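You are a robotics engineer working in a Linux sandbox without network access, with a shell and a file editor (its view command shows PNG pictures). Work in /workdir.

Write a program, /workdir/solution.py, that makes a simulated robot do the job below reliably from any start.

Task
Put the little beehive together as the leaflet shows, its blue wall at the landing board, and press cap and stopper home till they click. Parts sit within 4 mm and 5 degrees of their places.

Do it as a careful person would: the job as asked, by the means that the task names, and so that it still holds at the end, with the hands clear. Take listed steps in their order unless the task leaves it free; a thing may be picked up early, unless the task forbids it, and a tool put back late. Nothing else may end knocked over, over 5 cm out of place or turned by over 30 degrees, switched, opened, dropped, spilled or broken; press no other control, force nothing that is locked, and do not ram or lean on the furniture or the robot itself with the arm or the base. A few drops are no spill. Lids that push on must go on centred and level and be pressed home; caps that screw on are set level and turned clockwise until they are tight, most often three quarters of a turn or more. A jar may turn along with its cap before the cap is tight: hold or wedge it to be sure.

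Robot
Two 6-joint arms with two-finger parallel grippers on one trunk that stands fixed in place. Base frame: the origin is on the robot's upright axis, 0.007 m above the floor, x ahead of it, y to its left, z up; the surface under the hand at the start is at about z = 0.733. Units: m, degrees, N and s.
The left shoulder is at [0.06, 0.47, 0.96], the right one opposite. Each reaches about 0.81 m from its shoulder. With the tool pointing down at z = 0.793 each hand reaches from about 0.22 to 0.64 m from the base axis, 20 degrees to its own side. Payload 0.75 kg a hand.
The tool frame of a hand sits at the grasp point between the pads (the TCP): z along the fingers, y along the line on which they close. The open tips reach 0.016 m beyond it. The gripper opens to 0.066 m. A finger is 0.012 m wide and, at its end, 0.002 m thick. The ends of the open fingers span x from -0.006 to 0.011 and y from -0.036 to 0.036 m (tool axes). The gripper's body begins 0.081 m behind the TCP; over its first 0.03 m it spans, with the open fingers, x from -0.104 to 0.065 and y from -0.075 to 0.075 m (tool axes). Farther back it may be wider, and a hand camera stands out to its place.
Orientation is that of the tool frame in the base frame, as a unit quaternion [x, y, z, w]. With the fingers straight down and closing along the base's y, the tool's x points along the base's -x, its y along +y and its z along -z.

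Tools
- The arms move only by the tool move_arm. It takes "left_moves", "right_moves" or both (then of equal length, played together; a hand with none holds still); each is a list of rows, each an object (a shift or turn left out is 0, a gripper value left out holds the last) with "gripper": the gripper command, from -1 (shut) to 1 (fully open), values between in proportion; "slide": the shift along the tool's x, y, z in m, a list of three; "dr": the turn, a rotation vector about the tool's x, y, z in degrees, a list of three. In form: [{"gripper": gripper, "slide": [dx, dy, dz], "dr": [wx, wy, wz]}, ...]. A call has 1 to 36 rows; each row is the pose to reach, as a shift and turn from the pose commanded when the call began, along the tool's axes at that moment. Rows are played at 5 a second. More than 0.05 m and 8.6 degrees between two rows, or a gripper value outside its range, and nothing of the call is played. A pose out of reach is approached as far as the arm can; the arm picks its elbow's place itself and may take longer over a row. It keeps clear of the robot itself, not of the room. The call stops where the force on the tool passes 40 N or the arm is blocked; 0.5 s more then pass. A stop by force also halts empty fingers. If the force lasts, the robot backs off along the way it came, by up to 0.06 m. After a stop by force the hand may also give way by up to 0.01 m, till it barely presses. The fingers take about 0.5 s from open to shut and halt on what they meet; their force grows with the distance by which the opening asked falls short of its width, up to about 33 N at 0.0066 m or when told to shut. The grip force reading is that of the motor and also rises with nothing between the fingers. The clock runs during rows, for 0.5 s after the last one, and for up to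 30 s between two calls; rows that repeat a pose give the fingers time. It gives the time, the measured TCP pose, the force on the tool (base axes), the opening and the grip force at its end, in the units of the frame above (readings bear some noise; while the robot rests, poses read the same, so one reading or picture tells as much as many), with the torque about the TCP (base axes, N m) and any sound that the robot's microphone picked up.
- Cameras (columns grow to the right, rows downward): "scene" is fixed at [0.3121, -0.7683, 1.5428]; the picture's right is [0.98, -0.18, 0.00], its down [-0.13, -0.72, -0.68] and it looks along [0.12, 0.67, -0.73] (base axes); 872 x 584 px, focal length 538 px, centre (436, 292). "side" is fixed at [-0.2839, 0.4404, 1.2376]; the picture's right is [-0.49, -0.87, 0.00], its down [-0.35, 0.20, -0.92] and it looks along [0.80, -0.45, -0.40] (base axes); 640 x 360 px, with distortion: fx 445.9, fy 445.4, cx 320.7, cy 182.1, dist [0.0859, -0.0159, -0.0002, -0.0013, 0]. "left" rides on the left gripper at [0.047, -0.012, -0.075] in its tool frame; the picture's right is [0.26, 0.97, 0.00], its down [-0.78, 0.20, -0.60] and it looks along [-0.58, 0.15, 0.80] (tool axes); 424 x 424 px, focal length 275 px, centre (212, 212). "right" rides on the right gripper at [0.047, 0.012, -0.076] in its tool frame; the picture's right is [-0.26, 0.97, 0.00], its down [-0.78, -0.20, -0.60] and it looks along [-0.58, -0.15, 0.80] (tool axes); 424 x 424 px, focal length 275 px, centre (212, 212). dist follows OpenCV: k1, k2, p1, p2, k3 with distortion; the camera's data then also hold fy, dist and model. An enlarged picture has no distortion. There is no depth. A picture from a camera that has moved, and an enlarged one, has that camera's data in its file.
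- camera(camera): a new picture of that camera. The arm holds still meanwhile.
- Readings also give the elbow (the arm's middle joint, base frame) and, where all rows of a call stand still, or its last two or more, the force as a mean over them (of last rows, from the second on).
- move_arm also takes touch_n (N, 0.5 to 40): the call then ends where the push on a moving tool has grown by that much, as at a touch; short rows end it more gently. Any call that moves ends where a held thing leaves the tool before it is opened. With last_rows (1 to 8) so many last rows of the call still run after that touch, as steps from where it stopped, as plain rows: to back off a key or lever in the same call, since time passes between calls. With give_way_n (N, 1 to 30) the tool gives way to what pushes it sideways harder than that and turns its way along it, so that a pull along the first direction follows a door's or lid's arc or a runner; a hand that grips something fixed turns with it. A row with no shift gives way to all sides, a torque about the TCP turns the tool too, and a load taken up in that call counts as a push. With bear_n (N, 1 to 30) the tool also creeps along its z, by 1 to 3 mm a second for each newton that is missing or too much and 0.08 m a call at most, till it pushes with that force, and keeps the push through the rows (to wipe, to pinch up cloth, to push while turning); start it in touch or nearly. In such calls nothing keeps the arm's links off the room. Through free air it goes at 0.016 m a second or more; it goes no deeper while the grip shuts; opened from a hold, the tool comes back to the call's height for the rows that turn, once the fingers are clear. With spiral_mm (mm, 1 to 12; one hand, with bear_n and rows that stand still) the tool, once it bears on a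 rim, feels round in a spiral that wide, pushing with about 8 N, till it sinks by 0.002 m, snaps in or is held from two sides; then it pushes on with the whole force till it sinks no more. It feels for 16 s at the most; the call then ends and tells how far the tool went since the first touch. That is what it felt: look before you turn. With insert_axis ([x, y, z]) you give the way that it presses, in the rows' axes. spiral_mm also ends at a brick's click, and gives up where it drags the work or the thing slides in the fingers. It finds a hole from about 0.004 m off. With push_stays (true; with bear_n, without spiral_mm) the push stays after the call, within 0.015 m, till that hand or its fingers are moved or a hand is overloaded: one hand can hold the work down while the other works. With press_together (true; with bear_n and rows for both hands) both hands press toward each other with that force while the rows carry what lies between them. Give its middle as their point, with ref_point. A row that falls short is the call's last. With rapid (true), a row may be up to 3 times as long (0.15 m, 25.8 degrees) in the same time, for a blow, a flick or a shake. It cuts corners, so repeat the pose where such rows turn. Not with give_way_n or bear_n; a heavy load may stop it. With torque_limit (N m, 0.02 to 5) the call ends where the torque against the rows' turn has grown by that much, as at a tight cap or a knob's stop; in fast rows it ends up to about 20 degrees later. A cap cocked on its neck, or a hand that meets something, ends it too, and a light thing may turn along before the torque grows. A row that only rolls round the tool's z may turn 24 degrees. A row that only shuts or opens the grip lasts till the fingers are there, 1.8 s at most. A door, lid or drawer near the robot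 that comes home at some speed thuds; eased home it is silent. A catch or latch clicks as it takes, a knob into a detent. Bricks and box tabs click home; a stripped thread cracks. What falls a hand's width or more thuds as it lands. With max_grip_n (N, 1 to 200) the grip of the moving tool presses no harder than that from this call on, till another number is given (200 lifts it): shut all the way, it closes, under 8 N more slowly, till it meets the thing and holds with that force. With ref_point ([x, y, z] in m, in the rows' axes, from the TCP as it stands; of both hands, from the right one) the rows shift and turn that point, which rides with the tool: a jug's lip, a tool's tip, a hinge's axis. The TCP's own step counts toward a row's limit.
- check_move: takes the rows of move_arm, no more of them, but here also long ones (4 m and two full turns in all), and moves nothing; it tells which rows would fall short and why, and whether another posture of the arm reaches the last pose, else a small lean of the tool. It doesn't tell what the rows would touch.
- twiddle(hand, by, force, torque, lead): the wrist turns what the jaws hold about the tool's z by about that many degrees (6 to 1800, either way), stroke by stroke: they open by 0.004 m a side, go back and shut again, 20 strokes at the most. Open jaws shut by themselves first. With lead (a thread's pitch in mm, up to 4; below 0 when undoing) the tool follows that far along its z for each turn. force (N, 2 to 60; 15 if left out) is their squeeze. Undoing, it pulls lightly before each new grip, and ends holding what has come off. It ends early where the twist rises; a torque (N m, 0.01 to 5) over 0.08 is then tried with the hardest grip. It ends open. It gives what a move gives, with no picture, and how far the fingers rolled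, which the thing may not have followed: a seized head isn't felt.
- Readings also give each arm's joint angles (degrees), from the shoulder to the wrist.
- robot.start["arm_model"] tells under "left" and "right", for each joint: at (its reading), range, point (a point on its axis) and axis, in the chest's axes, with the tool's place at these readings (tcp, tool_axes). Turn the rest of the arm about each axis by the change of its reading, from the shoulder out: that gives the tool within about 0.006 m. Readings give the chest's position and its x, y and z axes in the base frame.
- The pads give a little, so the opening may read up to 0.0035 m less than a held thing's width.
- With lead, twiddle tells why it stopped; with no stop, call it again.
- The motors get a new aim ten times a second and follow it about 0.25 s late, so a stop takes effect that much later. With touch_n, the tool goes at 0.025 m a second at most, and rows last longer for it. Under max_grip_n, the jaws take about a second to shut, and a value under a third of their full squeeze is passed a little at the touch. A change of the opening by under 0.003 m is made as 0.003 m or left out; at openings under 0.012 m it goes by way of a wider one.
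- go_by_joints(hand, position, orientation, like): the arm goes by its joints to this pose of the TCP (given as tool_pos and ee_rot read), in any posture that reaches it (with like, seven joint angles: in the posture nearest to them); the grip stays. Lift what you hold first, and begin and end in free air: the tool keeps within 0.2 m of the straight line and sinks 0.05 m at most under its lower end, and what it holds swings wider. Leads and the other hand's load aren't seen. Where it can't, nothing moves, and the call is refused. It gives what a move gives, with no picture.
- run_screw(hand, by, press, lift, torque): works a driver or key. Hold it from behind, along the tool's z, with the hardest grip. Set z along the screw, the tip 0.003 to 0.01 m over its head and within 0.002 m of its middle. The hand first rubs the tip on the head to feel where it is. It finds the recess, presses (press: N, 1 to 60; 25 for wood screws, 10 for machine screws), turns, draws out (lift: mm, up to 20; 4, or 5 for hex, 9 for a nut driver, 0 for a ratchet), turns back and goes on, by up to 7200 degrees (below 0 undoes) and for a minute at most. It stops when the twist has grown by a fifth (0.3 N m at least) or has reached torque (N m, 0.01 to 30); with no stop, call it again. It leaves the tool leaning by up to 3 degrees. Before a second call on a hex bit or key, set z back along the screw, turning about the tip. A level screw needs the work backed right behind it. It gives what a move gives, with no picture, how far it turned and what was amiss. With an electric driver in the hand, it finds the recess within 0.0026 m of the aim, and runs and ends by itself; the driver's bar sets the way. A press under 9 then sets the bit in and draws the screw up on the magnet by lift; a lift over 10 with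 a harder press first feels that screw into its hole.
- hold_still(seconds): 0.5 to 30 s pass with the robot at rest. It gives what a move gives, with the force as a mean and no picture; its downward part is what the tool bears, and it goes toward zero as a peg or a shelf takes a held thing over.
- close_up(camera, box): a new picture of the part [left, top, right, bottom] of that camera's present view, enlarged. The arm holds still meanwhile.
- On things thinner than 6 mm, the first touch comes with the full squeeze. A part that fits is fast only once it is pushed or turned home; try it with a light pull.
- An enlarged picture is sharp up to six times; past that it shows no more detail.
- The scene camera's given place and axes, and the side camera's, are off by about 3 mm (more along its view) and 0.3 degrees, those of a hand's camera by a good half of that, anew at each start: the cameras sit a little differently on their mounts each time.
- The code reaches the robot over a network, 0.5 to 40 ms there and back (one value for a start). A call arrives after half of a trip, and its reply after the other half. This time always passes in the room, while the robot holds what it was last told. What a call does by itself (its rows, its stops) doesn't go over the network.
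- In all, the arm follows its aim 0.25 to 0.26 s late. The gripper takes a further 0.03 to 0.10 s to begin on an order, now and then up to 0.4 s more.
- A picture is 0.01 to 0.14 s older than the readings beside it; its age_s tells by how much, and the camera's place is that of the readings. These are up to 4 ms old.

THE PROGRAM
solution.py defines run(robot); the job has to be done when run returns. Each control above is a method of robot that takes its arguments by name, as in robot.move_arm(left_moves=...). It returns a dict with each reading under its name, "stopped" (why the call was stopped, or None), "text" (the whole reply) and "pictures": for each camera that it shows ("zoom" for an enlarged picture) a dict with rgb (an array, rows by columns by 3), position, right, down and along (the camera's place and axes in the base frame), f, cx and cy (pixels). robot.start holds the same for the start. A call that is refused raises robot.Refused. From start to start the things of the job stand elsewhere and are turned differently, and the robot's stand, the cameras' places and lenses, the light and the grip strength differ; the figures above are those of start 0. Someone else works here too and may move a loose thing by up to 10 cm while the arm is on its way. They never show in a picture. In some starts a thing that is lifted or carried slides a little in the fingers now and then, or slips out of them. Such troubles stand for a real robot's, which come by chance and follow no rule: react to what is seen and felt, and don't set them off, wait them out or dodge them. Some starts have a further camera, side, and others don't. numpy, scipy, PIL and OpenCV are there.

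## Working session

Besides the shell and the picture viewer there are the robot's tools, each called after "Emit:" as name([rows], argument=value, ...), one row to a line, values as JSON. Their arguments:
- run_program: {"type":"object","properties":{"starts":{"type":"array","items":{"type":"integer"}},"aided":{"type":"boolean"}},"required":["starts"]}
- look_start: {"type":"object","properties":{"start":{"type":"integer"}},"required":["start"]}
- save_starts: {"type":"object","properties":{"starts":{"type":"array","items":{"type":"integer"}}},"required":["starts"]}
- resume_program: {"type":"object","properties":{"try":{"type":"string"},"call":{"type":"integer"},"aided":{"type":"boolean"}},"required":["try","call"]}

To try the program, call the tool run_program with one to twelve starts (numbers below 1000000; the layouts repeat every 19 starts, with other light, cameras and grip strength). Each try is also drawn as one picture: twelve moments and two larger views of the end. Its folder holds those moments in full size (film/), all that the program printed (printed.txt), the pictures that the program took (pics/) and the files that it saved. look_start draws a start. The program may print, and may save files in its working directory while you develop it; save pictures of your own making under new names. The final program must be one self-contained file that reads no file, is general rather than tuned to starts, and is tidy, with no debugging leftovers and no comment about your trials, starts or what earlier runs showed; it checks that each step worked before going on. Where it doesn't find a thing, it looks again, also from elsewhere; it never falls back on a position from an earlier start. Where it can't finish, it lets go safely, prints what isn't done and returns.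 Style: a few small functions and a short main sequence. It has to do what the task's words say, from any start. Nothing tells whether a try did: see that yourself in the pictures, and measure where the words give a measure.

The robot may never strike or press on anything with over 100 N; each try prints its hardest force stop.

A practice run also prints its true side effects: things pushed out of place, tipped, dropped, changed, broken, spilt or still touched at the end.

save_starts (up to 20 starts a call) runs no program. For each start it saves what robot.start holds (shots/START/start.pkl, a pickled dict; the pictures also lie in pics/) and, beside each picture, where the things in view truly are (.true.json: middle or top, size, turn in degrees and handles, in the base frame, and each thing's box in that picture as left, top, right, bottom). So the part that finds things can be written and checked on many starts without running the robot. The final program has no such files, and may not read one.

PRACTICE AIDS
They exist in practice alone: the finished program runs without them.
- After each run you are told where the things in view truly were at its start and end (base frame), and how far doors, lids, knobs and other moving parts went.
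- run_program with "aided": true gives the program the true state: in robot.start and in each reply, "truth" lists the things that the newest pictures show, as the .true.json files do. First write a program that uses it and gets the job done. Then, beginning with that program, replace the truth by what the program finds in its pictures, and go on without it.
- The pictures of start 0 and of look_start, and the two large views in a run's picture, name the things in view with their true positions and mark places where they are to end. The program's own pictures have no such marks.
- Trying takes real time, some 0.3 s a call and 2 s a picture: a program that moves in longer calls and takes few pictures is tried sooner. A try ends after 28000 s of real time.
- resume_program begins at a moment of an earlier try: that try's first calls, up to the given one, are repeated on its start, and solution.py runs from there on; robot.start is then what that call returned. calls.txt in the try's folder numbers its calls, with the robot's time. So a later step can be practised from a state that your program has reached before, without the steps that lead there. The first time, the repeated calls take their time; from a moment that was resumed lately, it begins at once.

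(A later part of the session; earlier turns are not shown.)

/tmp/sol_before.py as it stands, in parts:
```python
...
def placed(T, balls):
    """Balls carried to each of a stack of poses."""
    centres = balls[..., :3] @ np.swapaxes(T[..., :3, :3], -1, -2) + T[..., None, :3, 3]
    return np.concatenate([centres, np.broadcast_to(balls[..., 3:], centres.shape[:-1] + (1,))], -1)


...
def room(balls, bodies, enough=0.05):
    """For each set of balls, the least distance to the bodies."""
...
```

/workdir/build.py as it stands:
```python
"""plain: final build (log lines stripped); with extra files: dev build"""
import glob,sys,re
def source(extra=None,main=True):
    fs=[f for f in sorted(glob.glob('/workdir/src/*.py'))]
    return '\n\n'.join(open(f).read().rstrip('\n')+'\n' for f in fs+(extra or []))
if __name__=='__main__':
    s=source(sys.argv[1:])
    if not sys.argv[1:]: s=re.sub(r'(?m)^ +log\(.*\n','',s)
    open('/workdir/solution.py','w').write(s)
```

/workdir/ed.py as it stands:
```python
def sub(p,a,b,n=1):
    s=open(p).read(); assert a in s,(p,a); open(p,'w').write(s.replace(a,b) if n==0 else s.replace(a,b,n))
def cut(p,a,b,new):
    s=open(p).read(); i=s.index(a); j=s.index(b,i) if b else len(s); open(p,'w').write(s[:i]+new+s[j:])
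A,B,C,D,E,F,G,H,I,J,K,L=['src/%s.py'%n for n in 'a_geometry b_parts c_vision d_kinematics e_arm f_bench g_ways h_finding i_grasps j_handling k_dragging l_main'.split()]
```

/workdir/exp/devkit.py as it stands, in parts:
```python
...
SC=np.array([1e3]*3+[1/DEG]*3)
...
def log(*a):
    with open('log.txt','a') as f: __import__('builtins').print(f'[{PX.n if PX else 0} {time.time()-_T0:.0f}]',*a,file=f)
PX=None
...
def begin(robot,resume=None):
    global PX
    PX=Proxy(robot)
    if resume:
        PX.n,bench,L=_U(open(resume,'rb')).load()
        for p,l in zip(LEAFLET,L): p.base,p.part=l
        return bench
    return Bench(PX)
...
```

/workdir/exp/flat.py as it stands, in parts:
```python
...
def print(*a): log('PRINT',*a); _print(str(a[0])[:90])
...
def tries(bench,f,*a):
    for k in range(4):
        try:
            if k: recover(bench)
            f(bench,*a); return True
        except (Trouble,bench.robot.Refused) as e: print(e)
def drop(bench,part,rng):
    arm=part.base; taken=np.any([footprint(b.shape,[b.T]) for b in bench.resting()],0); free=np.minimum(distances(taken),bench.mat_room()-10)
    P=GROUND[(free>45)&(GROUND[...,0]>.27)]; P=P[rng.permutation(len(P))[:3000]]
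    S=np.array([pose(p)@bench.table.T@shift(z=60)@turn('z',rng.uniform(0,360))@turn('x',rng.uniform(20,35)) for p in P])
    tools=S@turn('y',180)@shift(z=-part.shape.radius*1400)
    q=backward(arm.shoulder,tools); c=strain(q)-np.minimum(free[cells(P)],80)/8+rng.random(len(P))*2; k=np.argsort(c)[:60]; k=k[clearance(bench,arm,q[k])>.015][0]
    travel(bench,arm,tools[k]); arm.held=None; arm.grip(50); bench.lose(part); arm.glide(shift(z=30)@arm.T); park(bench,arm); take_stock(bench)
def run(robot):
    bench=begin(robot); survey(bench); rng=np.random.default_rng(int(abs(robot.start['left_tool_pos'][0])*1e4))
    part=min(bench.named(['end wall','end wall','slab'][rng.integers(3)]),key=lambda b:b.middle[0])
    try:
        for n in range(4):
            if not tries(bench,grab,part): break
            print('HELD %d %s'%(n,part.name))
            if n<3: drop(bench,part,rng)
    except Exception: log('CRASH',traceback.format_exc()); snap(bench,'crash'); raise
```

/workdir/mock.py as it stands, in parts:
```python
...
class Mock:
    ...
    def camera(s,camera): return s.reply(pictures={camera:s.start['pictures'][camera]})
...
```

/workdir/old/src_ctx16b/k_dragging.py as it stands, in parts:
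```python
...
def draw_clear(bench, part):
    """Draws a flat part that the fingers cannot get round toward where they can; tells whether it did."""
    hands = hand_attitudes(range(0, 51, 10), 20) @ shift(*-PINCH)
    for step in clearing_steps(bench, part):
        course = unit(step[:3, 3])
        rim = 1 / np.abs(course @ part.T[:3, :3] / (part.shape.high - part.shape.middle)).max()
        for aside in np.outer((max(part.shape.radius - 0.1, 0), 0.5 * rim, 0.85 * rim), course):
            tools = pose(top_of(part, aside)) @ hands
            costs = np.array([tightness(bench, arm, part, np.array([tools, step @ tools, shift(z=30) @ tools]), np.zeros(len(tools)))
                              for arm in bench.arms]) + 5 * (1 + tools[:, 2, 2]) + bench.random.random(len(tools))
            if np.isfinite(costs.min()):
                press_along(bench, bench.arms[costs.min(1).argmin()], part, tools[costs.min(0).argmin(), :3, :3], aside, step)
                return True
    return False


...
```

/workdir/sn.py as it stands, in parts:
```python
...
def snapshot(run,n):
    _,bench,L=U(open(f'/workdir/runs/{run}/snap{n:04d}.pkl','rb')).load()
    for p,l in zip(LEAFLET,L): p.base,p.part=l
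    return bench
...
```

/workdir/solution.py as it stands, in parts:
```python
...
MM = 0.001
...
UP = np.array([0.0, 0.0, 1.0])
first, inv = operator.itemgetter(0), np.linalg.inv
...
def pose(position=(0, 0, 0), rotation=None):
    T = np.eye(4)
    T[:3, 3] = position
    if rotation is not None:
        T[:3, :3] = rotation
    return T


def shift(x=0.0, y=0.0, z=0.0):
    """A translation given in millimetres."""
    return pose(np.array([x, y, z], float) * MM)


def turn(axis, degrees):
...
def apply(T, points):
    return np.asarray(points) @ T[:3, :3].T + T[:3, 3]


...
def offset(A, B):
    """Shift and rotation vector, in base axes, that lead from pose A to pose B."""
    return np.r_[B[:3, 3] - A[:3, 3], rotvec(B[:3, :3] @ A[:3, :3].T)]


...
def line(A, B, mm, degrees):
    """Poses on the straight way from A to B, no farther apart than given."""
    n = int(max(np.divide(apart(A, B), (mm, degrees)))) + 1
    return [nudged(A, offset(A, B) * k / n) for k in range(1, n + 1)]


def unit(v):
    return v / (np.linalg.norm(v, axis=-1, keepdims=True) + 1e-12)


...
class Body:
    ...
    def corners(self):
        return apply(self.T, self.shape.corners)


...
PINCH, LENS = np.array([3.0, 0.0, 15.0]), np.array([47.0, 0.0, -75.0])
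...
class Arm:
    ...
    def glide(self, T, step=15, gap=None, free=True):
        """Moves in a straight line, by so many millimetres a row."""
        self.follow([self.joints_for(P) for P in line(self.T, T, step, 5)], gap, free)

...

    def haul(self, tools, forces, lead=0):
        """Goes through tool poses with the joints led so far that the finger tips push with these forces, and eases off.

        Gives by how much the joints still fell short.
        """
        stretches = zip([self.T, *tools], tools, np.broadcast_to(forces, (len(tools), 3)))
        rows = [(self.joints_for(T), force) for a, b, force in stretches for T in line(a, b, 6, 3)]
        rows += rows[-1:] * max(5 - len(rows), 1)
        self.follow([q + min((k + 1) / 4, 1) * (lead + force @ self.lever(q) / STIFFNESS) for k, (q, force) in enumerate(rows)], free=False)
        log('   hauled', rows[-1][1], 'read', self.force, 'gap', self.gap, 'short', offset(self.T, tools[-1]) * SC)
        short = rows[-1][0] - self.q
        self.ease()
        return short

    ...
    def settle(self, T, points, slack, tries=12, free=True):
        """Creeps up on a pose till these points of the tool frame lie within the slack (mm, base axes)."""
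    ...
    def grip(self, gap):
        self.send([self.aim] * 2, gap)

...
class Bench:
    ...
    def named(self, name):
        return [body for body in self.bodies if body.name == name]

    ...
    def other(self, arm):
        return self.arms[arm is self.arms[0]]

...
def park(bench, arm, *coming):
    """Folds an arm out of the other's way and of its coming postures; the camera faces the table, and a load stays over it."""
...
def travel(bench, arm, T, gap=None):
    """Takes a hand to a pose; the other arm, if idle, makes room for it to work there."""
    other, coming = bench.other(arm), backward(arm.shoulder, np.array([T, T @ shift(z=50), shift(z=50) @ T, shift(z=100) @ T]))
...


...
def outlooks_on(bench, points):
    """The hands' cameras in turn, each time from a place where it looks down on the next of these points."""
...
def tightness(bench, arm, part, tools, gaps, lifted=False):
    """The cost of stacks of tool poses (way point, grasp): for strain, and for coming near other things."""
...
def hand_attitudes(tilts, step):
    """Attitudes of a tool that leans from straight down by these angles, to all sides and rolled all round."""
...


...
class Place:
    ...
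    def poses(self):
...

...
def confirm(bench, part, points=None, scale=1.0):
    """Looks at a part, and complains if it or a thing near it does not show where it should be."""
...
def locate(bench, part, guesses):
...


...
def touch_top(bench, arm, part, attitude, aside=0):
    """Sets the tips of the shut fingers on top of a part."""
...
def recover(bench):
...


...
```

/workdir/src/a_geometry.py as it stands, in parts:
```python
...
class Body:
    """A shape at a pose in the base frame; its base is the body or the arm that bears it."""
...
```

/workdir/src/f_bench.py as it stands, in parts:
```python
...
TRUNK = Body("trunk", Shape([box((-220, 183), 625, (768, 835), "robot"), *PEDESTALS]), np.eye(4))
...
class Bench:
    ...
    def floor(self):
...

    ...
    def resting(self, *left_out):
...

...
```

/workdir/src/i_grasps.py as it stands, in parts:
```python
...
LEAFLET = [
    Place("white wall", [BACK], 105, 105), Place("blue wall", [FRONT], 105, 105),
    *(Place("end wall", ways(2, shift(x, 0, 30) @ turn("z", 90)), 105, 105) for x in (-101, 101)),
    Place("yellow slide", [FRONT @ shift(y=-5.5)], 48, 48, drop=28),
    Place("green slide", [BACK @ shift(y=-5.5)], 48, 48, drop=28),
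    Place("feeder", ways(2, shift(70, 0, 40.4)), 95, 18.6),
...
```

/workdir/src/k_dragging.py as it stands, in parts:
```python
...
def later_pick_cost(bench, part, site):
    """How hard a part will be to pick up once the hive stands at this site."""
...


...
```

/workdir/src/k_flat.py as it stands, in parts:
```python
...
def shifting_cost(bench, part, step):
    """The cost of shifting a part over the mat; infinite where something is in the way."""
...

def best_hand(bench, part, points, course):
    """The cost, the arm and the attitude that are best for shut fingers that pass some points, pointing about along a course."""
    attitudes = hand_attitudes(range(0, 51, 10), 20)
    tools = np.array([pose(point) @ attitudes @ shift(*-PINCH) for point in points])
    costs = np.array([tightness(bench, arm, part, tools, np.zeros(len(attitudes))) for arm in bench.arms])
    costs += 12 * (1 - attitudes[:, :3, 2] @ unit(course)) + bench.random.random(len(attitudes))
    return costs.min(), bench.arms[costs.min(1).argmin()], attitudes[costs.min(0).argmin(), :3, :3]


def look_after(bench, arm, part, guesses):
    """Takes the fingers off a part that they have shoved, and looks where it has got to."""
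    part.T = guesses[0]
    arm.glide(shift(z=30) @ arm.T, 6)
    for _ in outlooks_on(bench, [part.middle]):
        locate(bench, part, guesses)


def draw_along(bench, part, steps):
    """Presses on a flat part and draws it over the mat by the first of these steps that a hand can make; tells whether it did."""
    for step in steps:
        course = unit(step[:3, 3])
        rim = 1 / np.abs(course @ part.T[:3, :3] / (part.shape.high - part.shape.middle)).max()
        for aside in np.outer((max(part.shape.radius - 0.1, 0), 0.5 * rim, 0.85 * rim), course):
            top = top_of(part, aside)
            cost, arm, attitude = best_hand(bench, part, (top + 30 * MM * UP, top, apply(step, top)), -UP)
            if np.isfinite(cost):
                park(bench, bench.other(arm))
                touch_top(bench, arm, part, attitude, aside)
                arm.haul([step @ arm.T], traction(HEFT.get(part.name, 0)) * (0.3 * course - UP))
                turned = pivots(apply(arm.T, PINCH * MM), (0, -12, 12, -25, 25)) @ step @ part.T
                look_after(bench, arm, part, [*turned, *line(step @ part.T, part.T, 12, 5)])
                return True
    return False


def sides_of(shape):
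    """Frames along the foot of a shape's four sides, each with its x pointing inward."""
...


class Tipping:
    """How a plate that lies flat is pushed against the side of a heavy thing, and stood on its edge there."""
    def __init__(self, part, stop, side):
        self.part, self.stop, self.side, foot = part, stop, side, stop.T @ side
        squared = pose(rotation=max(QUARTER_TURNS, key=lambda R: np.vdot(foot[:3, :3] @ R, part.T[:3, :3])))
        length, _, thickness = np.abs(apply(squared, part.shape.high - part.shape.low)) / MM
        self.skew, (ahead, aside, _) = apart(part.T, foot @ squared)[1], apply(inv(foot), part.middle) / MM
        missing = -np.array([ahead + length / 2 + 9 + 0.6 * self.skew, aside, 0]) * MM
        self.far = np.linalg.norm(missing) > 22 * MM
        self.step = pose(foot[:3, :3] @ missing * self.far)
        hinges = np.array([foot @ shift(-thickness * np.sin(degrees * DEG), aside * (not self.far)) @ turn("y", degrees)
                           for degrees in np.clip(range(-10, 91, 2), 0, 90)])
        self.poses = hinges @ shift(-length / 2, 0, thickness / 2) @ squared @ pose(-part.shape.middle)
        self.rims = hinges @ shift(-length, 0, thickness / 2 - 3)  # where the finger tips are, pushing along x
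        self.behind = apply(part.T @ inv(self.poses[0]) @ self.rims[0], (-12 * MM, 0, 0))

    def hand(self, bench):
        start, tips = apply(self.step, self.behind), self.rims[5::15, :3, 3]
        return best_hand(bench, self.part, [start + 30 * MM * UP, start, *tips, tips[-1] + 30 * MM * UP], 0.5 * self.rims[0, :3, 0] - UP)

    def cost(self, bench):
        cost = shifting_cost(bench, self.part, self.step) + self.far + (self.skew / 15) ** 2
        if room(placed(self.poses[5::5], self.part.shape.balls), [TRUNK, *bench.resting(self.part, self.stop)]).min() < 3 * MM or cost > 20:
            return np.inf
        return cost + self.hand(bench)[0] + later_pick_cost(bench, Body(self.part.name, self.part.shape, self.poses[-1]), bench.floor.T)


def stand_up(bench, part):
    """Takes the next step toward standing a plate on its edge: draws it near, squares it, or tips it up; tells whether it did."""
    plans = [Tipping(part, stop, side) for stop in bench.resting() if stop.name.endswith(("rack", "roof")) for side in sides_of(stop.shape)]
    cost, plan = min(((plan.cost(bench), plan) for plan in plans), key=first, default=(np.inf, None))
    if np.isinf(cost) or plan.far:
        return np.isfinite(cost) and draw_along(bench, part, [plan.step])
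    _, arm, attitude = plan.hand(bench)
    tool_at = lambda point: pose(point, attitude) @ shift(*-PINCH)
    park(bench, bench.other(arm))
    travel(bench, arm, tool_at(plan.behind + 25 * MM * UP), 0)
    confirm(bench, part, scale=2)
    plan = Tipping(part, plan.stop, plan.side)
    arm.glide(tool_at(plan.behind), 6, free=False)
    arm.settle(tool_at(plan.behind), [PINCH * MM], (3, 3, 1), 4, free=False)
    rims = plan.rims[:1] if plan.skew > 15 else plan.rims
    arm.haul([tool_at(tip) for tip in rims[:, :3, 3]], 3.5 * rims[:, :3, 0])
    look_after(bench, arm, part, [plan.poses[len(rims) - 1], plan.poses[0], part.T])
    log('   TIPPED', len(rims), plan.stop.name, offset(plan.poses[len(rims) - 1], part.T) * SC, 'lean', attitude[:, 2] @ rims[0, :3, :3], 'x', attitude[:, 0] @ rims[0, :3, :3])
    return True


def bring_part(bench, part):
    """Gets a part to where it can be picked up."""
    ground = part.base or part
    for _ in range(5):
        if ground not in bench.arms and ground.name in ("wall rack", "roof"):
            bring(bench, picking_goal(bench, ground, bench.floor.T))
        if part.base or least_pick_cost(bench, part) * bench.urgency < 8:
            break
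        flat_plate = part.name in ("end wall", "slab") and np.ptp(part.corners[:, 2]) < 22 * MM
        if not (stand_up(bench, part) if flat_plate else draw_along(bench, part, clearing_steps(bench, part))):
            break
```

```bash
cd /workdir && python3 - <<'E'
from ed import *
F='src/k_flat.py'
cut(F,"def best_hand","def look_after",'''def best_hand(bench, part, points, hands, gap):
    """The cost, the arm and the best of some tool poses, given about the point of touch, for passing these points."""
    tools = np.array([pose(point) @ hands for point in points])
    costs = np.array([tightness(bench, arm, part, tools, np.full(len(hands), gap)) for arm in bench.arms])
    costs += 12 * (1 + hands[:, 2, 2]) + bench.random.random(len(hands))
    return costs.min(), bench.arms[costs.min(1).argmin()], hands[costs.min(0).argmin()]


''')
sub(F,"""    for step in steps:
        course""","""    hands = hand_attitudes(range(0, 51, 10), 20) @ shift(*-PINCH)
    for step in steps:
        course""")
sub(F,"cost, arm, attitude = best_hand(bench, part, (top + 30 * MM * UP, top, apply(step, top)), -UP)","cost, arm, hand = best_hand(bench, part, (top + 30 * MM * UP, top, apply(step, top)), hands, 0)")
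sub(F,"touch_top(bench, arm, part, attitude, aside)","touch_top(bench, arm, part, hand[:3, :3], aside)")
sub(F,"np.clip(range(-10, 91, 2), 0, 90)","(0, 0, 0, *range(0, 96, 5))")
sub(F,"hinges @ shift(-length, 0, thickness / 2 - 3)  # where the finger tips are, pushing along x","hinges @ shift(x=-length)  # where the pad of one finger is, pushing along x")
sub(F,"(-12 * MM, 0, 0))","(-12 * MM, 0, 2 * MM))")
cut(F,"        start, tips =","    def cost",'''        hands = [pose(rotation=self.rims[0, :3, :3]) @ turn("z", yaw) @ turn("y", 180 - lean) @ turn("x", sway) @ turn("z", 90 * s)
                 @ shift(y=29 * s) @ shift(*-PINCH)
                 for yaw, lean, sway, s in itertools.product((-12, 0, 12), (16, 22), (-12, 0, 12), (-1, 1))]
        start, tips = apply(self.step, self.behind), self.rims[2::5, :3, 3]
        return best_hand(bench, self.part, [start + 30 * MM * UP, start, *tips, tips[-1] + 30 * MM * UP], np.array(hands), 56)

''')
sub(F,"self.poses[5::5]","self.poses[3::3]")
sub(F,"self.part.shape, self.poses[-1])","self.part.shape, self.poses[-2])")
cut(F,"    _, arm, attitude = plan.hand","def bring_part",'''    _, arm, hand = plan.hand(bench)
    park(bench, bench.other(arm))
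    travel(bench, arm, pose(plan.behind + 25 * MM * UP) @ hand, 56)
    confirm(bench, part, scale=2)
    plan = Tipping(part, plan.stop, plan.side)
    if not plan.far:
        arm.glide(pose(plan.behind) @ hand, 6, free=False)
        arm.settle(pose(plan.behind) @ hand, [inv(hand)[:3, 3]], (3, 3, 1), 4, free=False)
        rims = plan.rims[:3] if plan.skew > 15 else plan.rims
        arm.haul([pose(tip) @ hand for tip in rims[:, :3, 3]], 3.5 * rims[:, :3, 0], step=10)
        look_after(bench, arm, part, [plan.poses[len(rims) - 2], plan.poses[0], part.T])
        log('   TIPPED', len(rims), plan.stop.name, offset(plan.poses[len(rims) - 2], part.T) * SC, 'lean', hand[:3, 2] @ rims[0, :3, :3], 'x', hand[:3, 0] @ rims[0, :3, :3])
    return True


''')
sub(E,"def haul(self, tools, forces, lead=0):","def haul(self, tools, forces, lead=0, step=6):")
sub(E,"for T in line(a, b, 6, 3)]","for T in line(a, b, step, 3)]")
E
sed -n 20,125p src/k_flat.py | grep -n "def \|class "
cat > exp/tip.py <<'E'
import glob
def run(robot):
    bench=begin(robot,sorted(glob.glob('/workdir/runs/050_start0/snap*'))[2])
    part=[b for b in bench.named('end wall') if not b.base][0]; arm=bench.arms[0]
    for n in range(7):
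      try:
        flat=part.T
        log('VAR did',stand_up(bench,part),[(x['tilt'],x['centre']) for x in PX.camera(camera='scene')['truth'] if x['name']=='end wall'])
        if np.ptp(part.corners[:,2])>.05:
            arm.grip(0); at=lambda p:pose(p,arm.T[:3,:3])@shift(*-PINCH)
            top=part.middle+.052*UP; x=unit((part.middle-apply(flat,part.shape.middle))*[1,1,0])
            for p in (top+.02*UP+.015*x,top-.006*UP+.015*x,top-.006*UP-.02*x,top+.03*UP-.02*x): arm.glide(at(p),5,free=False)
            for _ in outlooks_on(bench,[apply(flat,part.shape.middle)]): locate(bench,part,[flat,pose(-.01*x)@flat])
      except Trouble as e: log('VAR',e); recover(bench); part=[b for b in bench.named('end wall') if not b.base][0]
E
python3 build.py exp/devkit.py exp/tip.py && python3 -c "import ast;ast.parse(open('solution.py').read())"
```

```text
3:def best_hand(bench, part, points, hands, gap):
11:def look_after(bench, arm, part, guesses):
19:def draw_along(bench, part, steps):
38:def sides_of(shape):
45:class Tipping:
48:    def __init__(self, part, stop, side):
62:    def hand(self, bench):
69:    def cost(self, bench):
76:def stand_up(bench, part):
97:def bring_part(bench, part):
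```

Emit:
resume_program(try="050_start0", call=240, aided=true)

```text
start 0: the program ran to its end; ended at 276 s after 7 calls; force stops 0; side effects: none; picture: runs/056_start0/film.png
truly, at the start (base frame, m): hive floor middle [0.588, -0.032, 0.8], turned -81.0 degrees; blue front wall middle [0.584, 0.266, 0.791], turned -83.0 degrees; white back wall middle [0.634, 0.272, 0.791], turned -83.0 degrees; end wall middle [0.539, 0.26, 0.791], turned -83.0 degrees; end wall middle [0.497, 0.255, 0.791], turned -83.0 degrees; yellow entrance slide middle [0.432, -0.069, 0.752], turned -85.0 degrees; green vent slide middle [0.382, -0.2, 0.736], turned 178.0 degrees; comb frame middle [0.338, 0.377, 0.781], turned -81.0 degrees; comb frame middle [0.345, 0.334, 0.781], turned -81.0 degrees; comb frame middle [0.352, 0.29, 0.781], turned -81.0 degrees; comb frame middle [0.358, 0.247, 0.781], turned -81.0 degrees; black feeder middle [0.366, 0.2, 0.781], turned -81.0 degrees; sugar slab middle [0.373, 0.155, 0.777], turned -81.0 degrees; crown board middle [0.467, -0.388, 0.744], turned -94.0 degrees; queen cage middle [0.439, 0.104, 0.768], turned 11.0 degrees; hive roof middle [0.695, -0.36, 0.767], turned -91.0 degrees
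truly, at the end (base frame, m): hive floor middle [0.588, -0.032, 0.8], turned -81.0 degrees; blue front wall middle [0.584, 0.264, 0.791], turned -83.0 degrees; white back wall middle [0.634, 0.27, 0.791], turned -83.0 degrees; end wall middle [0.539, 0.258, 0.791], turned -83.0 degrees; end wall middle [0.604, 0.426, 0.738], turned 7.0 degrees; yellow entrance slide middle [0.432, -0.069, 0.752], turned -85.0 degrees; green vent slide middle [0.382, -0.2, 0.736], turned 178.0 degrees; comb frame middle [0.338, 0.377, 0.781], turned -81.0 degrees; comb frame middle [0.345, 0.334, 0.781], turned -81.0 degrees; comb frame middle [0.352, 0.29, 0.781], turned -81.0 degrees; comb frame middle [0.358, 0.247, 0.781], turned -81.0 degrees; black feeder middle [0.366, 0.2, 0.781], turned -81.0 degrees; sugar slab middle [0.373, 0.155, 0.777], turned -81.0 degrees; crown board middle [0.467, -0.388, 0.744], turned -94.0 degrees; queen cage middle [0.439, 0.104, 0.768], turned 11.0 degrees; hive roof middle [0.695, -0.36, 0.767], turned -91.0 degrees
```

```bash
cd /workdir && grep -E "VAR|TIPPED|hauled" runs/056_start0/log.txt | cut -c1-200
```

```text
[241 2] VAR did False [(0, [0.539, 0.258, 0.791]), (90, [0.604, 0.426, 0.738])]
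[242 3] VAR did False [(0, [0.539, 0.258, 0.791]), (90, [0.604, 0.426, 0.738])]
[243 5] VAR did False [(0, [0.539, 0.258, 0.791]), (90, [0.604, 0.426, 0.738])]
[244 6] VAR did False [(0, [0.539, 0.258, 0.791]), (90, [0.604, 0.426, 0.738])]
[245 7] VAR did False [(0, [0.539, 0.258, 0.791]), (90, [0.604, 0.426, 0.738])]
[246 9] VAR did False [(0, [0.539, 0.258, 0.791]), (90, [0.604, 0.426, 0.738])]
[247 10] VAR did False [(0, [0.539, 0.258, 0.791]), (90, [0.604, 0.426, 0.738])]
```

```bash
cd /workdir && cat sn.py | cut -c1-200 | head -12; cat > /tmp/e.py <<'E'
from sn import *
import glob
f=sorted(glob.glob('/workdir/runs/050_start0/snap*'))[2]
bench=snapshot('050_start0',int(f[-8:-4]))
part=[b for b in bench.named('end wall') if not b.base][0]
for stop in bench.resting():
  if stop.name.endswith(("rack","roof")):
    for side in sides_of(stop.shape):
        p=Tipping(part,stop,side)
        if np.linalg.norm(p.step[:3,3])<.08: print(stop.name,p.far,shifting_cost(bench,part,p.step),room(placed(p.poses[3::3], part.shape.balls), [TRUNK, *bench.resting(part,stop)]).min()*1e3,p.hand(bench)[0],later_pick_cost(bench, Body(part.name, part.shape, p.poses[-2]), bench.floor.T))
E
export OMP_NUM_THREADS=1 OPENBLAS_NUM_THREADS=1; PYTHONPATH=$PYTHONPATH:/workdir python3 /tmp/e.py; grep -n -A8 "def obstacles" src/f_bench.py | cut -c1-200;  grep -n -A6 "^def nearness_cost" src/*.py | cut -c1-200
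```

```text
"""load a snapshot offline: bench=snapshot('034_start118',285)"""
from dr import *
def snapshot(run,n):
    _,bench,L=U(open(f'/workdir/runs/{run}/snap{n:04d}.pkl','rb')).load()
    for p,l in zip(LEAFLET,L): p.base,p.part=l
    return bench
G['log']=print; G['SC']=SC=np.array([1e3]*3+[1/DEG]*3)
np.set_printoptions(precision=1,suppress=True,linewidth=200)
def topmap(bench,extra=(),f='v/a.jpg',K=2.4):
    m=bench.mat_room(); im=np.zeros(m.shape+(3,),np.uint8); im[m>0]=(70,90,70); im[bench.mat]=(110,150,110); im=cv2.resize(im,None,fx=K,fy=K,interpolation=cv2.INTER_NEAREST)
    P=lambda p:np.int32(((p[...,:2]-GROUND[0,0,:2])/CELL+.5)[...,::-1]*K)
    for b in bench.bodies: cv2.polylines(im,[cv2.convexHull(P(b.corners))],True,(255,255,255),1)
wall rack True 0.592656633692543 12.769654498187935 inf 0.348288078987131
wall rack True 0.37544277225765094 12.71269786922511 inf 0.3480669943687107
wall rack False 0.0 12.700000000000115 inf 1.2097844586930706
98:    def obstacles(self, *left_out):
99-        return [TRUNK, self.table, *self.resting(*left_out)]
100-
101-    def group(self, base):
102-        return [base, *(body for body in self.bodies if body.base is base)]
103-
104-    def lose(self, body):
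105-        """Forgets where a body is, with all that it bears."""
106-        body.base, body.fallen = None, body.name not in STANDS
src/i_grasps.py:74:def nearness_cost(balls, bodies):
src/i_grasps.py-75-    """The cost of each set of balls for coming near the bodies."""
src/i_grasps.py-76-    spare = room(balls * [1, 1, 1, 1.1], bodies, 8 * MM) / MM
src/i_grasps.py-77-    return np.where(spare > -1.5, ((8 - spare) / 4.5) ** 2, np.inf)
src/i_grasps.py-78-
src/i_grasps.py-79-
src/i_grasps.py-80-def tightness(bench, arm, part, tools, gaps, lifted=False):
```

```bash
cd /workdir && sed -i 's/self.rims\[2::5, :3, 3\]/self.rims[7::5, :3, 3]/' src/k_flat.py && python3 build.py exp/devkit.py exp/tip.py && export OMP_NUM_THREADS=1 OPENBLAS_NUM_THREADS=1 && PYTHONPATH=$PYTHONPATH:/workdir python3 /tmp/e.py
```

```text
wall rack True 0.592656633692543 12.769654498187935 3.577849418065851 0.348288078987131
wall rack True 0.37544277225765094 12.71269786922511 3.3822012805474384 0.3480669943687107
wall rack False 0.0 12.700000000000115 3.399451936587224 1.2097844586930706
```

Emit:
resume_program(try="050_start0", call=240, aided=true)

```text
start 0: the program ran to its end; ended at 669 s after 225 calls; force stops 0; side effects: none; picture: runs/057_start0/film.png
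truly, at the start (base frame, m): hive floor middle [0.588, -0.032, 0.8], turned -81.0 degrees; blue front wall middle [0.584, 0.266, 0.791], turned -83.0 degrees; white back wall middle [0.634, 0.272, 0.791], turned -83.0 degrees; end wall middle [0.539, 0.26, 0.791], turned -83.0 degrees; end wall middle [0.497, 0.255, 0.791], turned -83.0 degrees; yellow entrance slide middle [0.432, -0.069, 0.752], turned -85.0 degrees; green vent slide middle [0.382, -0.2, 0.736], turned 178.0 degrees; comb frame middle [0.338, 0.377, 0.781], turned -81.0 degrees; comb frame middle [0.345, 0.334, 0.781], turned -81.0 degrees; comb frame middle [0.352, 0.29, 0.781], turned -81.0 degrees; comb frame middle [0.358, 0.247, 0.781], turned -81.0 degrees; black feeder middle [0.366, 0.2, 0.781], turned -81.0 degrees; sugar slab middle [0.373, 0.155, 0.777], turned -81.0 degrees; crown board middle [0.467, -0.388, 0.744], turned -94.0 degrees; queen cage middle [0.439, 0.104, 0.768], turned 11.0 degrees; hive roof middle [0.695, -0.36, 0.767], turned -91.0 degrees
truly, at the end (base frame, m): hive floor middle [0.588, -0.032, 0.8], turned -81.0 degrees; blue front wall middle [0.591, 0.254, 0.791], turned -82.0 degrees; white back wall middle [0.641, 0.262, 0.791], turned -82.0 degrees; end wall middle [0.539, 0.248, 0.791], turned -82.0 degrees; end wall middle [0.535, 0.42, 0.738], turned 8.0 degrees; yellow entrance slide middle [0.432, -0.069, 0.752], turned -85.0 degrees; green vent slide middle [0.382, -0.2, 0.736], turned 178.0 degrees; comb frame middle [0.338, 0.377, 0.781], turned -81.0 degrees; comb frame middle [0.345, 0.334, 0.781], turned -81.0 degrees; comb frame middle [0.352, 0.29, 0.781], turned -81.0 degrees; comb frame middle [0.358, 0.247, 0.781], turned -81.0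 degrees; black feeder middle [0.366, 0.2, 0.781], turned -81.0 degrees; sugar slab middle [0.373, 0.155, 0.777], turned -81.0 degrees; crown board middle [0.467, -0.388, 0.744], turned -94.0 degrees; queen cage middle [0.439, 0.104, 0.768], turned 11.0 degrees; hive roof middle [0.695, -0.36, 0.767], turned -91.0 degrees
```

```bash
cd /workdir && grep -E "VAR|TIPPED|hauled" runs/057_start0/log.txt | cut -c1-200
```

```text
[248 15]    hauled [-0.   0.3 -3.5] read [-11.7   0.9  -0.3] gap 55.800000000000004 short [ 1.6 -1.9  5.7 -0.5 -0.8 -0. ]
[259 24]    TIPPED 23 wall rack [  1.2 -15.   -0.5   8.9   1.   -0.7] lean [ 0.3  0.1 -1. ] x [ 0.2 -1.  -0. ]
[260 25] VAR did True [(0, [0.539, 0.256, 0.791]), (171, [0.61, 0.37, 0.785])]
[289 62]    hauled [-2.8 -0.7 -9.4] read [10.7  0.   6.6] gap 0.0 short [ 1.9 -1.7  0.7  0.   0.  -0. ]
[301 72] VAR did True [(0, [0.539, 0.256, 0.791]), (90, [0.544, 0.426, 0.738])]
[309 84]    hauled [-0.   0.3 -3.5] read [-8.7  1.8  1. ] gap 56.0 short [ 1.1 -3.1  5.9 -0.  -0.4 -0.4]
[320 92]    TIPPED 23 wall rack [  0.  -15.3  -0.7   9.5   1.1   0.3] lean [ 0.3  0.1 -1. ] x [ 0.2 -1.  -0. ]
[321 93] VAR did True [(0, [0.539, 0.254, 0.791]), (171, [0.55, 0.361, 0.785])]
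[344 127]    hauled [-0.   0.3 -3.5] read [-6.8  1.4  0.8] gap 55.800000000000004 short [ 1.7 -3.4  2.5 -0.5 -0.5 -0.4]
[355 137]    TIPPED 23 wall rack [-16.1  98.9 -99.3 -89.2 -11.8   0.2] lean [ 0.3  0.  -1. ] x [ 0. -1. -0.]
[356 138] VAR did True [(0, [0.539, 0.252, 0.791]), (90, [0.541, 0.413, 0.738])]
[365 150]    hauled [-0.   0.3 -3.5] read [-9.1  1.3 -0.3] gap 55.800000000000004 short [ 2.9 -2.8  3.2 -0.3 -0.8  0.1]
[377 161]    TIPPED 23 wall rack [-1.5 -8.7  0.1  4.8  0.6  0.2] lean [ 0.3 -0.1 -1. ] x [-0.2 -1.  -0. ]
[378 162] VAR did True [(0, [0.539, 0.251, 0.791]), (175, [0.545, 0.359, 0.786])]
[401 192]    hauled [-0.   0.3 -3.5] read [-7.2  1.1  0.4] gap 55.9 short [ 3.8 -5.2  6.6 -1.  -1.2 -0.1]
[412 202]    TIPPED 23 wall rack [-0.7 -0.8  0.   0.3 -0.   0.2] lean [ 0.3 -0.  -1. ] x [-0. -1. -0.]
[413 202] VAR did True []
[437 233]    hauled [-0.   0.3 -3.5] read [-8.9  1.4  0.8] gap 55.9 short [ 3.7 -2.8  5.5 -0.7 -0.8  0.3]
[448 242]    TIPPED 23 wall rack [-0.2 -7.3  0.1  4.1  0.6  0.2] lean [ 0.3  0.  -1. ] x [ 0. -1. -0.]
[449 242] VAR did True [(0, [0.539, 0.248, 0.791]), (176, [0.544, 0.357, 0.786])]
```

```bash
cd /workdir && python3 - <<'E'
from ed import *
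sub('exp/flat.py',"""        for n in range(4):
            if not tries(bench,grab,part): break
            print('HELD %d %s'%(n,part.name))
            if n<3: drop(bench,part,rng)
""","""        for n in range(3):
            if n==2 and part.name=='end wall':
                print('FILLED %s'%tries(bench,fill,[p for p in LEAFLET if p.name=='end wall'][0])); break
            if not tries(bench,grab,part): break
            print('HELD %d %s'%(n,part.name))
            if n<2: drop(bench,part,rng)
""")
E
python3 build.py exp/devkit.py exp/flat.py
```

```text
(no output)
```

Emit:
run_program(starts=[1,2,9,4,6], aided=true)

```text
start 1: the program ran to its end; ended at 134 s after 163 calls; force stops 0; side effects: none; picture: runs/058_start1/film.png
truly, at the start (base frame, m): hive floor middle [0.597, 0.237, 0.816], turned -86.0 degrees; blue front wall middle [0.569, 0.512, 0.807], turned -70.0 degrees; white back wall middle [0.616, 0.529, 0.807], turned -70.0 degrees; end wall middle [0.526, 0.496, 0.807], turned -70.0 degrees; end wall middle [0.487, 0.482, 0.807], turned -70.0 degrees; yellow entrance slide middle [0.383, -0.024, 0.752], turned 63.0 degrees; green vent slide middle [0.479, 0.088, 0.752], turned -163.0 degrees; comb frame middle [0.299, 0.531, 0.797], turned -70.0 degrees; comb frame middle [0.314, 0.49, 0.797], turned -70.0 degrees; comb frame middle [0.329, 0.449, 0.797], turned -70.0 degrees; comb frame middle [0.345, 0.408, 0.797], turned -70.0 degrees; black feeder middle [0.361, 0.363, 0.797], turned -70.0 degrees; sugar slab middle [0.377, 0.32, 0.793], turned -70.0 degrees; crown board middle [0.471, -0.195, 0.76], turned -97.0 degrees; queen cage middle [0.457, 0.179, 0.784], turned 165.0 degrees; hive roof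 middle [0.646, -0.07, 0.783], turned -77.0 degrees
truly, at the end (base frame, m): hive floor middle [0.597, 0.237, 0.816], turned -86.0 degrees; blue front wall middle [0.569, 0.512, 0.807], turned -70.0 degrees; white back wall middle [0.616, 0.529, 0.807], turned -70.0 degrees; end wall middle [0.526, 0.496, 0.807], turned -70.0 degrees; end wall middle [0.449, 0.619, 0.767], turned 82.0 degrees; yellow entrance slide middle [0.383, -0.024, 0.752], turned 63.0 degrees; green vent slide middle [0.479, 0.088, 0.752], turned -163.0 degrees; comb frame middle [0.299, 0.531, 0.797], turned -70.0 degrees; comb frame middle [0.314, 0.49, 0.797], turned -70.0 degrees; comb frame middle [0.329, 0.449, 0.797], turned -70.0 degrees; comb frame middle [0.345, 0.408, 0.797], turned -70.0 degrees; black feeder middle [0.361, 0.363, 0.797], turned -70.0 degrees; sugar slab middle [0.377, 0.32, 0.793], turned -70.0 degrees; crown board middle [0.471, -0.195, 0.76], turned -97.0 degrees; queen cage middle [0.457, 0.179, 0.784], turned 165.0 degrees; hive roof middle [0.646, -0.07, 0.783], turned -77.0 degrees
HELD 0 end wall
no grasp
no grasp
no grasp
no grasp

start 2: the program ran to its end; ended at 644 s after 470 calls; force stops 0; side effects: none; picture: runs/058_start2/film.png
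truly, at the start (base frame, m): hive floor middle [0.547, -0.325, 0.807], turned 78.0 degrees; blue front wall middle [0.633, -0.023, 0.798], turned -88.0 degrees; white back wall middle [0.683, -0.022, 0.798], turned -88.0 degrees; end wall middle [0.587, -0.025, 0.798], turned -88.0 degrees; end wall middle [0.545, -0.026, 0.798], turned -88.0 degrees; yellow entrance slide middle [0.344, -0.403, 0.742], turned 160.0 degrees; green vent slide middle [0.415, -0.266, 0.742], turned -98.0 degrees; comb frame middle [0.407, 0.186, 0.788], turned -95.0 degrees; comb frame middle [0.403, 0.142, 0.788], turned -95.0 degrees; comb frame middle [0.4, 0.098, 0.788], turned -95.0 degrees; comb frame middle [0.396, 0.055, 0.788], turned -95.0 degrees; black feeder middle [0.392, 0.008, 0.788], turned -95.0 degrees; sugar slab middle [0.388, -0.038, 0.783], turned -95.0 degrees; crown board middle [0.336, -0.582, 0.751], turned -98.0 degrees; queen cage middle [0.472, -0.154, 0.774], turned 105.0 degrees; hive roof middle [0.527, -0.672, 0.773], turned -103.0 degrees
truly, at the end (base frame, m): hive floor middle [0.547, -0.325, 0.807], turned 78.0 degrees; blue front wall middle [0.59, -0.021, 0.798], turned -106.0 degrees; white back wall middle [0.638, -0.035, 0.798], turned -106.0 degrees; end wall middle [0.539, -0.006, 0.798], turned -106.0 degrees; end wall middle [0.446, -0.823, 0.744], turned 75.0 degrees; yellow entrance slide middle [0.344, -0.403, 0.742], turned 160.0 degrees; green vent slide middle [0.415, -0.266, 0.742], turned -98.0 degrees; comb frame middle [0.407, 0.186, 0.788], turned -95.0 degrees; comb frame middle [0.403, 0.142, 0.788], turned -95.0 degrees; comb frame middle [0.4, 0.098, 0.788], turned -95.0 degrees; comb frame middle [0.396, 0.055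, 0.788], turned -95.0 degrees; black feeder middle [0.392, 0.008, 0.788], turned -95.0 degrees; sugar slab middle [0.388, -0.038, 0.783], turned -95.0 degrees; crown board middle [0.336, -0.582, 0.751], turned -98.0 degrees; queen cage middle [0.472, -0.154, 0.774], turned 105.0 degrees; hive roof middle [0.535, -0.655, 0.773], turned -105.0 degrees
HELD 0 end wall
the end wall is another way round
the end wall is another way round
no grasp
no grasp

start 9: the program ran to its end; ended at 225 s after 211 calls; force stops 0; side effects: none; picture: runs/058_start9/film.png
truly, at the start (base frame, m): hive floor middle [0.52, -0.213, 0.805], turned -109.0 degrees; blue front wall middle [0.621, 0.023, 0.796], turned -109.0 degrees; white back wall middle [0.669, 0.007, 0.796], turned -109.0 degrees; end wall middle [0.578, 0.038, 0.796], turned -109.0 degrees; end wall middle [0.538, 0.052, 0.796], turned -109.0 degrees; yellow entrance slide middle [0.381, -0.17, 0.74], turned -24.0 degrees; green vent slide middle [0.353, -0.349, 0.74], turned 48.0 degrees; comb frame middle [0.423, 0.198, 0.786], turned -101.0 degrees; comb frame middle [0.415, 0.155, 0.786], turned -101.0 degrees; comb frame middle [0.406, 0.112, 0.786], turned -101.0 degrees; comb frame middle [0.398, 0.069, 0.786], turned -101.0 degrees; black feeder middle [0.665, 0.212, 0.78], turned 108.0 degrees; sugar slab middle [0.38, -0.023, 0.781], turned -101.0 degrees; crown board middle [0.284, -0.443, 0.749], turned -102.0 degrees; queen cage middle [0.25, -0.168, 0.772], turned 6.0 degrees; hive roof middle [0.501, -0.495, 0.771], turned -100.0 degrees
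truly, at the end (base frame, m): hive floor middle [0.52, -0.213, 0.805], turned -109.0 degrees; blue front wall middle [0.59, 0.031, 0.796], turned -108.0 degrees; white back wall middle [0.637, 0.015, 0.796], turned -108.0 degrees; end wall middle [0.547, 0.045, 0.796], turned -108.0 degrees; end wall middle [0.538, 0.166, 0.76], turned 88.0 degrees; yellow entrance slide middle [0.381, -0.17, 0.74], turned -24.0 degrees; green vent slide middle [0.353, -0.349, 0.74], turned 48.0 degrees; comb frame middle [0.422, 0.199, 0.786], turned -100.0 degrees; comb frame middle [0.415, 0.155, 0.786], turned -101.0 degrees; comb frame middle [0.406, 0.112, 0.786], turned -101.0 degrees; comb frame middle [0.398, 0.069, 0.786], turned -101.0 degrees; black feeder middle [0.665, 0.212, 0.78], turned 108.0 degrees; sugar slab middle [0.38, -0.023, 0.781], turned -101.0 degrees; crown board middle [0.284, -0.443, 0.749], turned -102.0 degrees; queen cage middle [0.25, -0.168, 0.772], turned 6.0 degrees; hive roof middle [0.501, -0.495, 0.771], turned -100.0 degrees
the end wall has come out of the rack
HELD 0 end wall
no grasp
no grasp
no grasp
no grasp

start 4: the program ran to its end; ended at 807 s after 731 calls; force stops 0; side effects: none; picture: runs/058_start4/film.png
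truly, at the start (base frame, m): hive floor middle [0.507, -0.066, 0.8], turned -86.0 degrees; blue front wall middle [0.556, 0.206, 0.791], turned -78.0 degrees; white back wall middle [0.605, 0.217, 0.791], turned -78.0 degrees; end wall middle [0.511, 0.196, 0.791], turned -78.0 degrees; end wall middle [0.47, 0.187, 0.791], turned -78.0 degrees; yellow entrance slide middle [0.401, -0.143, 0.735], turned 97.0 degrees; green vent slide middle [0.327, -0.23, 0.735], turned 148.0 degrees; comb frame middle [0.325, 0.352, 0.781], turned -86.0 degrees; comb frame middle [0.329, 0.308, 0.781], turned -86.0 degrees; comb frame middle [0.332, 0.264, 0.781], turned -86.0 degrees; comb frame middle [0.335, 0.22, 0.781], turned -86.0 degrees; black feeder middle [0.338, 0.173, 0.781], turned -86.0 degrees; sugar slab middle [0.341, 0.128, 0.776], turned -86.0 degrees; crown board middle [0.356, -0.412, 0.744], turned -90.0 degrees; queen cage middle [0.663, -0.129, 0.767], turned 139.0 degrees; hive roof middle [0.589, -0.434, 0.766], turned 169.0 degrees
truly, at the end (base frame, m): hive floor middle [0.47, -0.323, 0.8], turned -127.0 degrees; blue front wall middle [0.56, 0.188, 0.791], turned -77.0 degrees; white back wall middle [0.609, 0.199, 0.791], turned -77.0 degrees; end wall middle [0.515, 0.177, 0.791], turned -77.0 degrees; end wall middle [0.51, 0.342, 0.737], turned -77.0 degrees; yellow entrance slide middle [0.532, -0.689, 0.772], turned -169.0 degrees; green vent slide middle [0.327, -0.23, 0.735], turned 148.0 degrees; comb frame middle [0.325, 0.352, 0.781], turned -86.0 degrees; comb frame middle [0.329, 0.308, 0.781], turned -86.0 degrees; comb frame middle [0.332, 0.264, 0.781], turned -86.0 degrees; comb frame middle [0.335, 0.22, 0.781], turned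 -86.0 degrees; black feeder middle [0.338, 0.173, 0.781], turned -86.0 degrees; sugar slab middle [0.341, 0.128, 0.776], turned -86.0 degrees; crown board middle [0.383, -0.599, 0.744], turned -75.0 degrees; queen cage middle [0.663, -0.129, 0.767], turned 139.0 degrees; hive roof middle [0.638, -0.52, 0.766], turned -146.0 degrees
HELD 0 end wall
HELD 1 end wall
the yellow slide has shifted in the fingers
the end wall is out of reach
the end wall is out of reach
the end wall is out of reach
FILLED None

start 6: the program ran to its end; ended at 734 s after 580 calls; force stops 0; side effects: none; picture: runs/058_start6/film.png
truly, at the start (base frame, m): hive floor middle [0.581, -0.172, 0.809], turned -14.0 degrees; blue front wall middle [0.649, 0.095, 0.8], turned -121.0 degrees; white back wall middle [0.692, 0.069, 0.8], turned -121.0 degrees; end wall middle [0.61, 0.119, 0.8], turned -121.0 degrees; end wall middle [0.574, 0.141, 0.8], turned -121.0 degrees; yellow entrance slide middle [0.331, -0.064, 0.745], turned 154.0 degrees; green vent slide middle [0.43, -0.068, 0.76], turned -95.0 degrees; comb frame middle [0.454, 0.29, 0.79], turned -105.0 degrees; comb frame middle [0.443, 0.248, 0.79], turned -105.0 degrees; comb frame middle [0.432, 0.205, 0.79], turned -105.0 degrees; comb frame middle [0.42, 0.163, 0.79], turned -105.0 degrees; black feeder middle [0.409, 0.117, 0.79], turned -105.0 degrees; sugar slab middle [0.397, 0.073, 0.785], turned -105.0 degrees; crown board middle [0.316, -0.466, 0.753], turned -105.0 degrees; queen cage middle [0.302, -0.189, 0.776], turned -14.0 degrees; hive roof middle [0.51, -0.503, 0.775], turned -94.0 degrees
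truly, at the end (base frame, m): hive floor middle [0.581, -0.172, 0.809], turned -14.0 degrees; blue front wall middle [0.649, 0.095, 0.8], turned -121.0 degrees; white back wall middle [0.692, 0.069, 0.8], turned -121.0 degrees; end wall middle [0.61, 0.119, 0.8], turned -121.0 degrees; end wall middle [0.574, 0.141, 0.8], turned -121.0 degrees; yellow entrance slide middle [0.331, -0.064, 0.745], turned 154.0 degrees; green vent slide middle [0.427, -0.082, 0.76], turned -83.0 degrees; comb frame middle [0.444, 0.244, 0.79], turned -104.0 degrees; comb frame middle [0.435, 0.208, 0.79], turned -104.0 degrees; comb frame middle [0.424, 0.165, 0.79], turned -104.0 degrees; comb frame middle [0.413, 0.122, 0.79], turned -104.0 degrees; black feeder middle [0.402, 0.077, 0.79], turned -104.0 degrees; sugar slab middle [0.435, 0.312, 0.749], turned 72.0 degrees; crown board middle [0.316, -0.466, 0.753], turned -105.0 degrees; queen cage middle [0.302, -0.189, 0.776], turned -14.0 degrees; hive roof middle [0.51, -0.503, 0.775], turned -94.0 degrees
HELD 0 slab
HELD 1 slab
no grasp
no grasp
no grasp
no grasp
```

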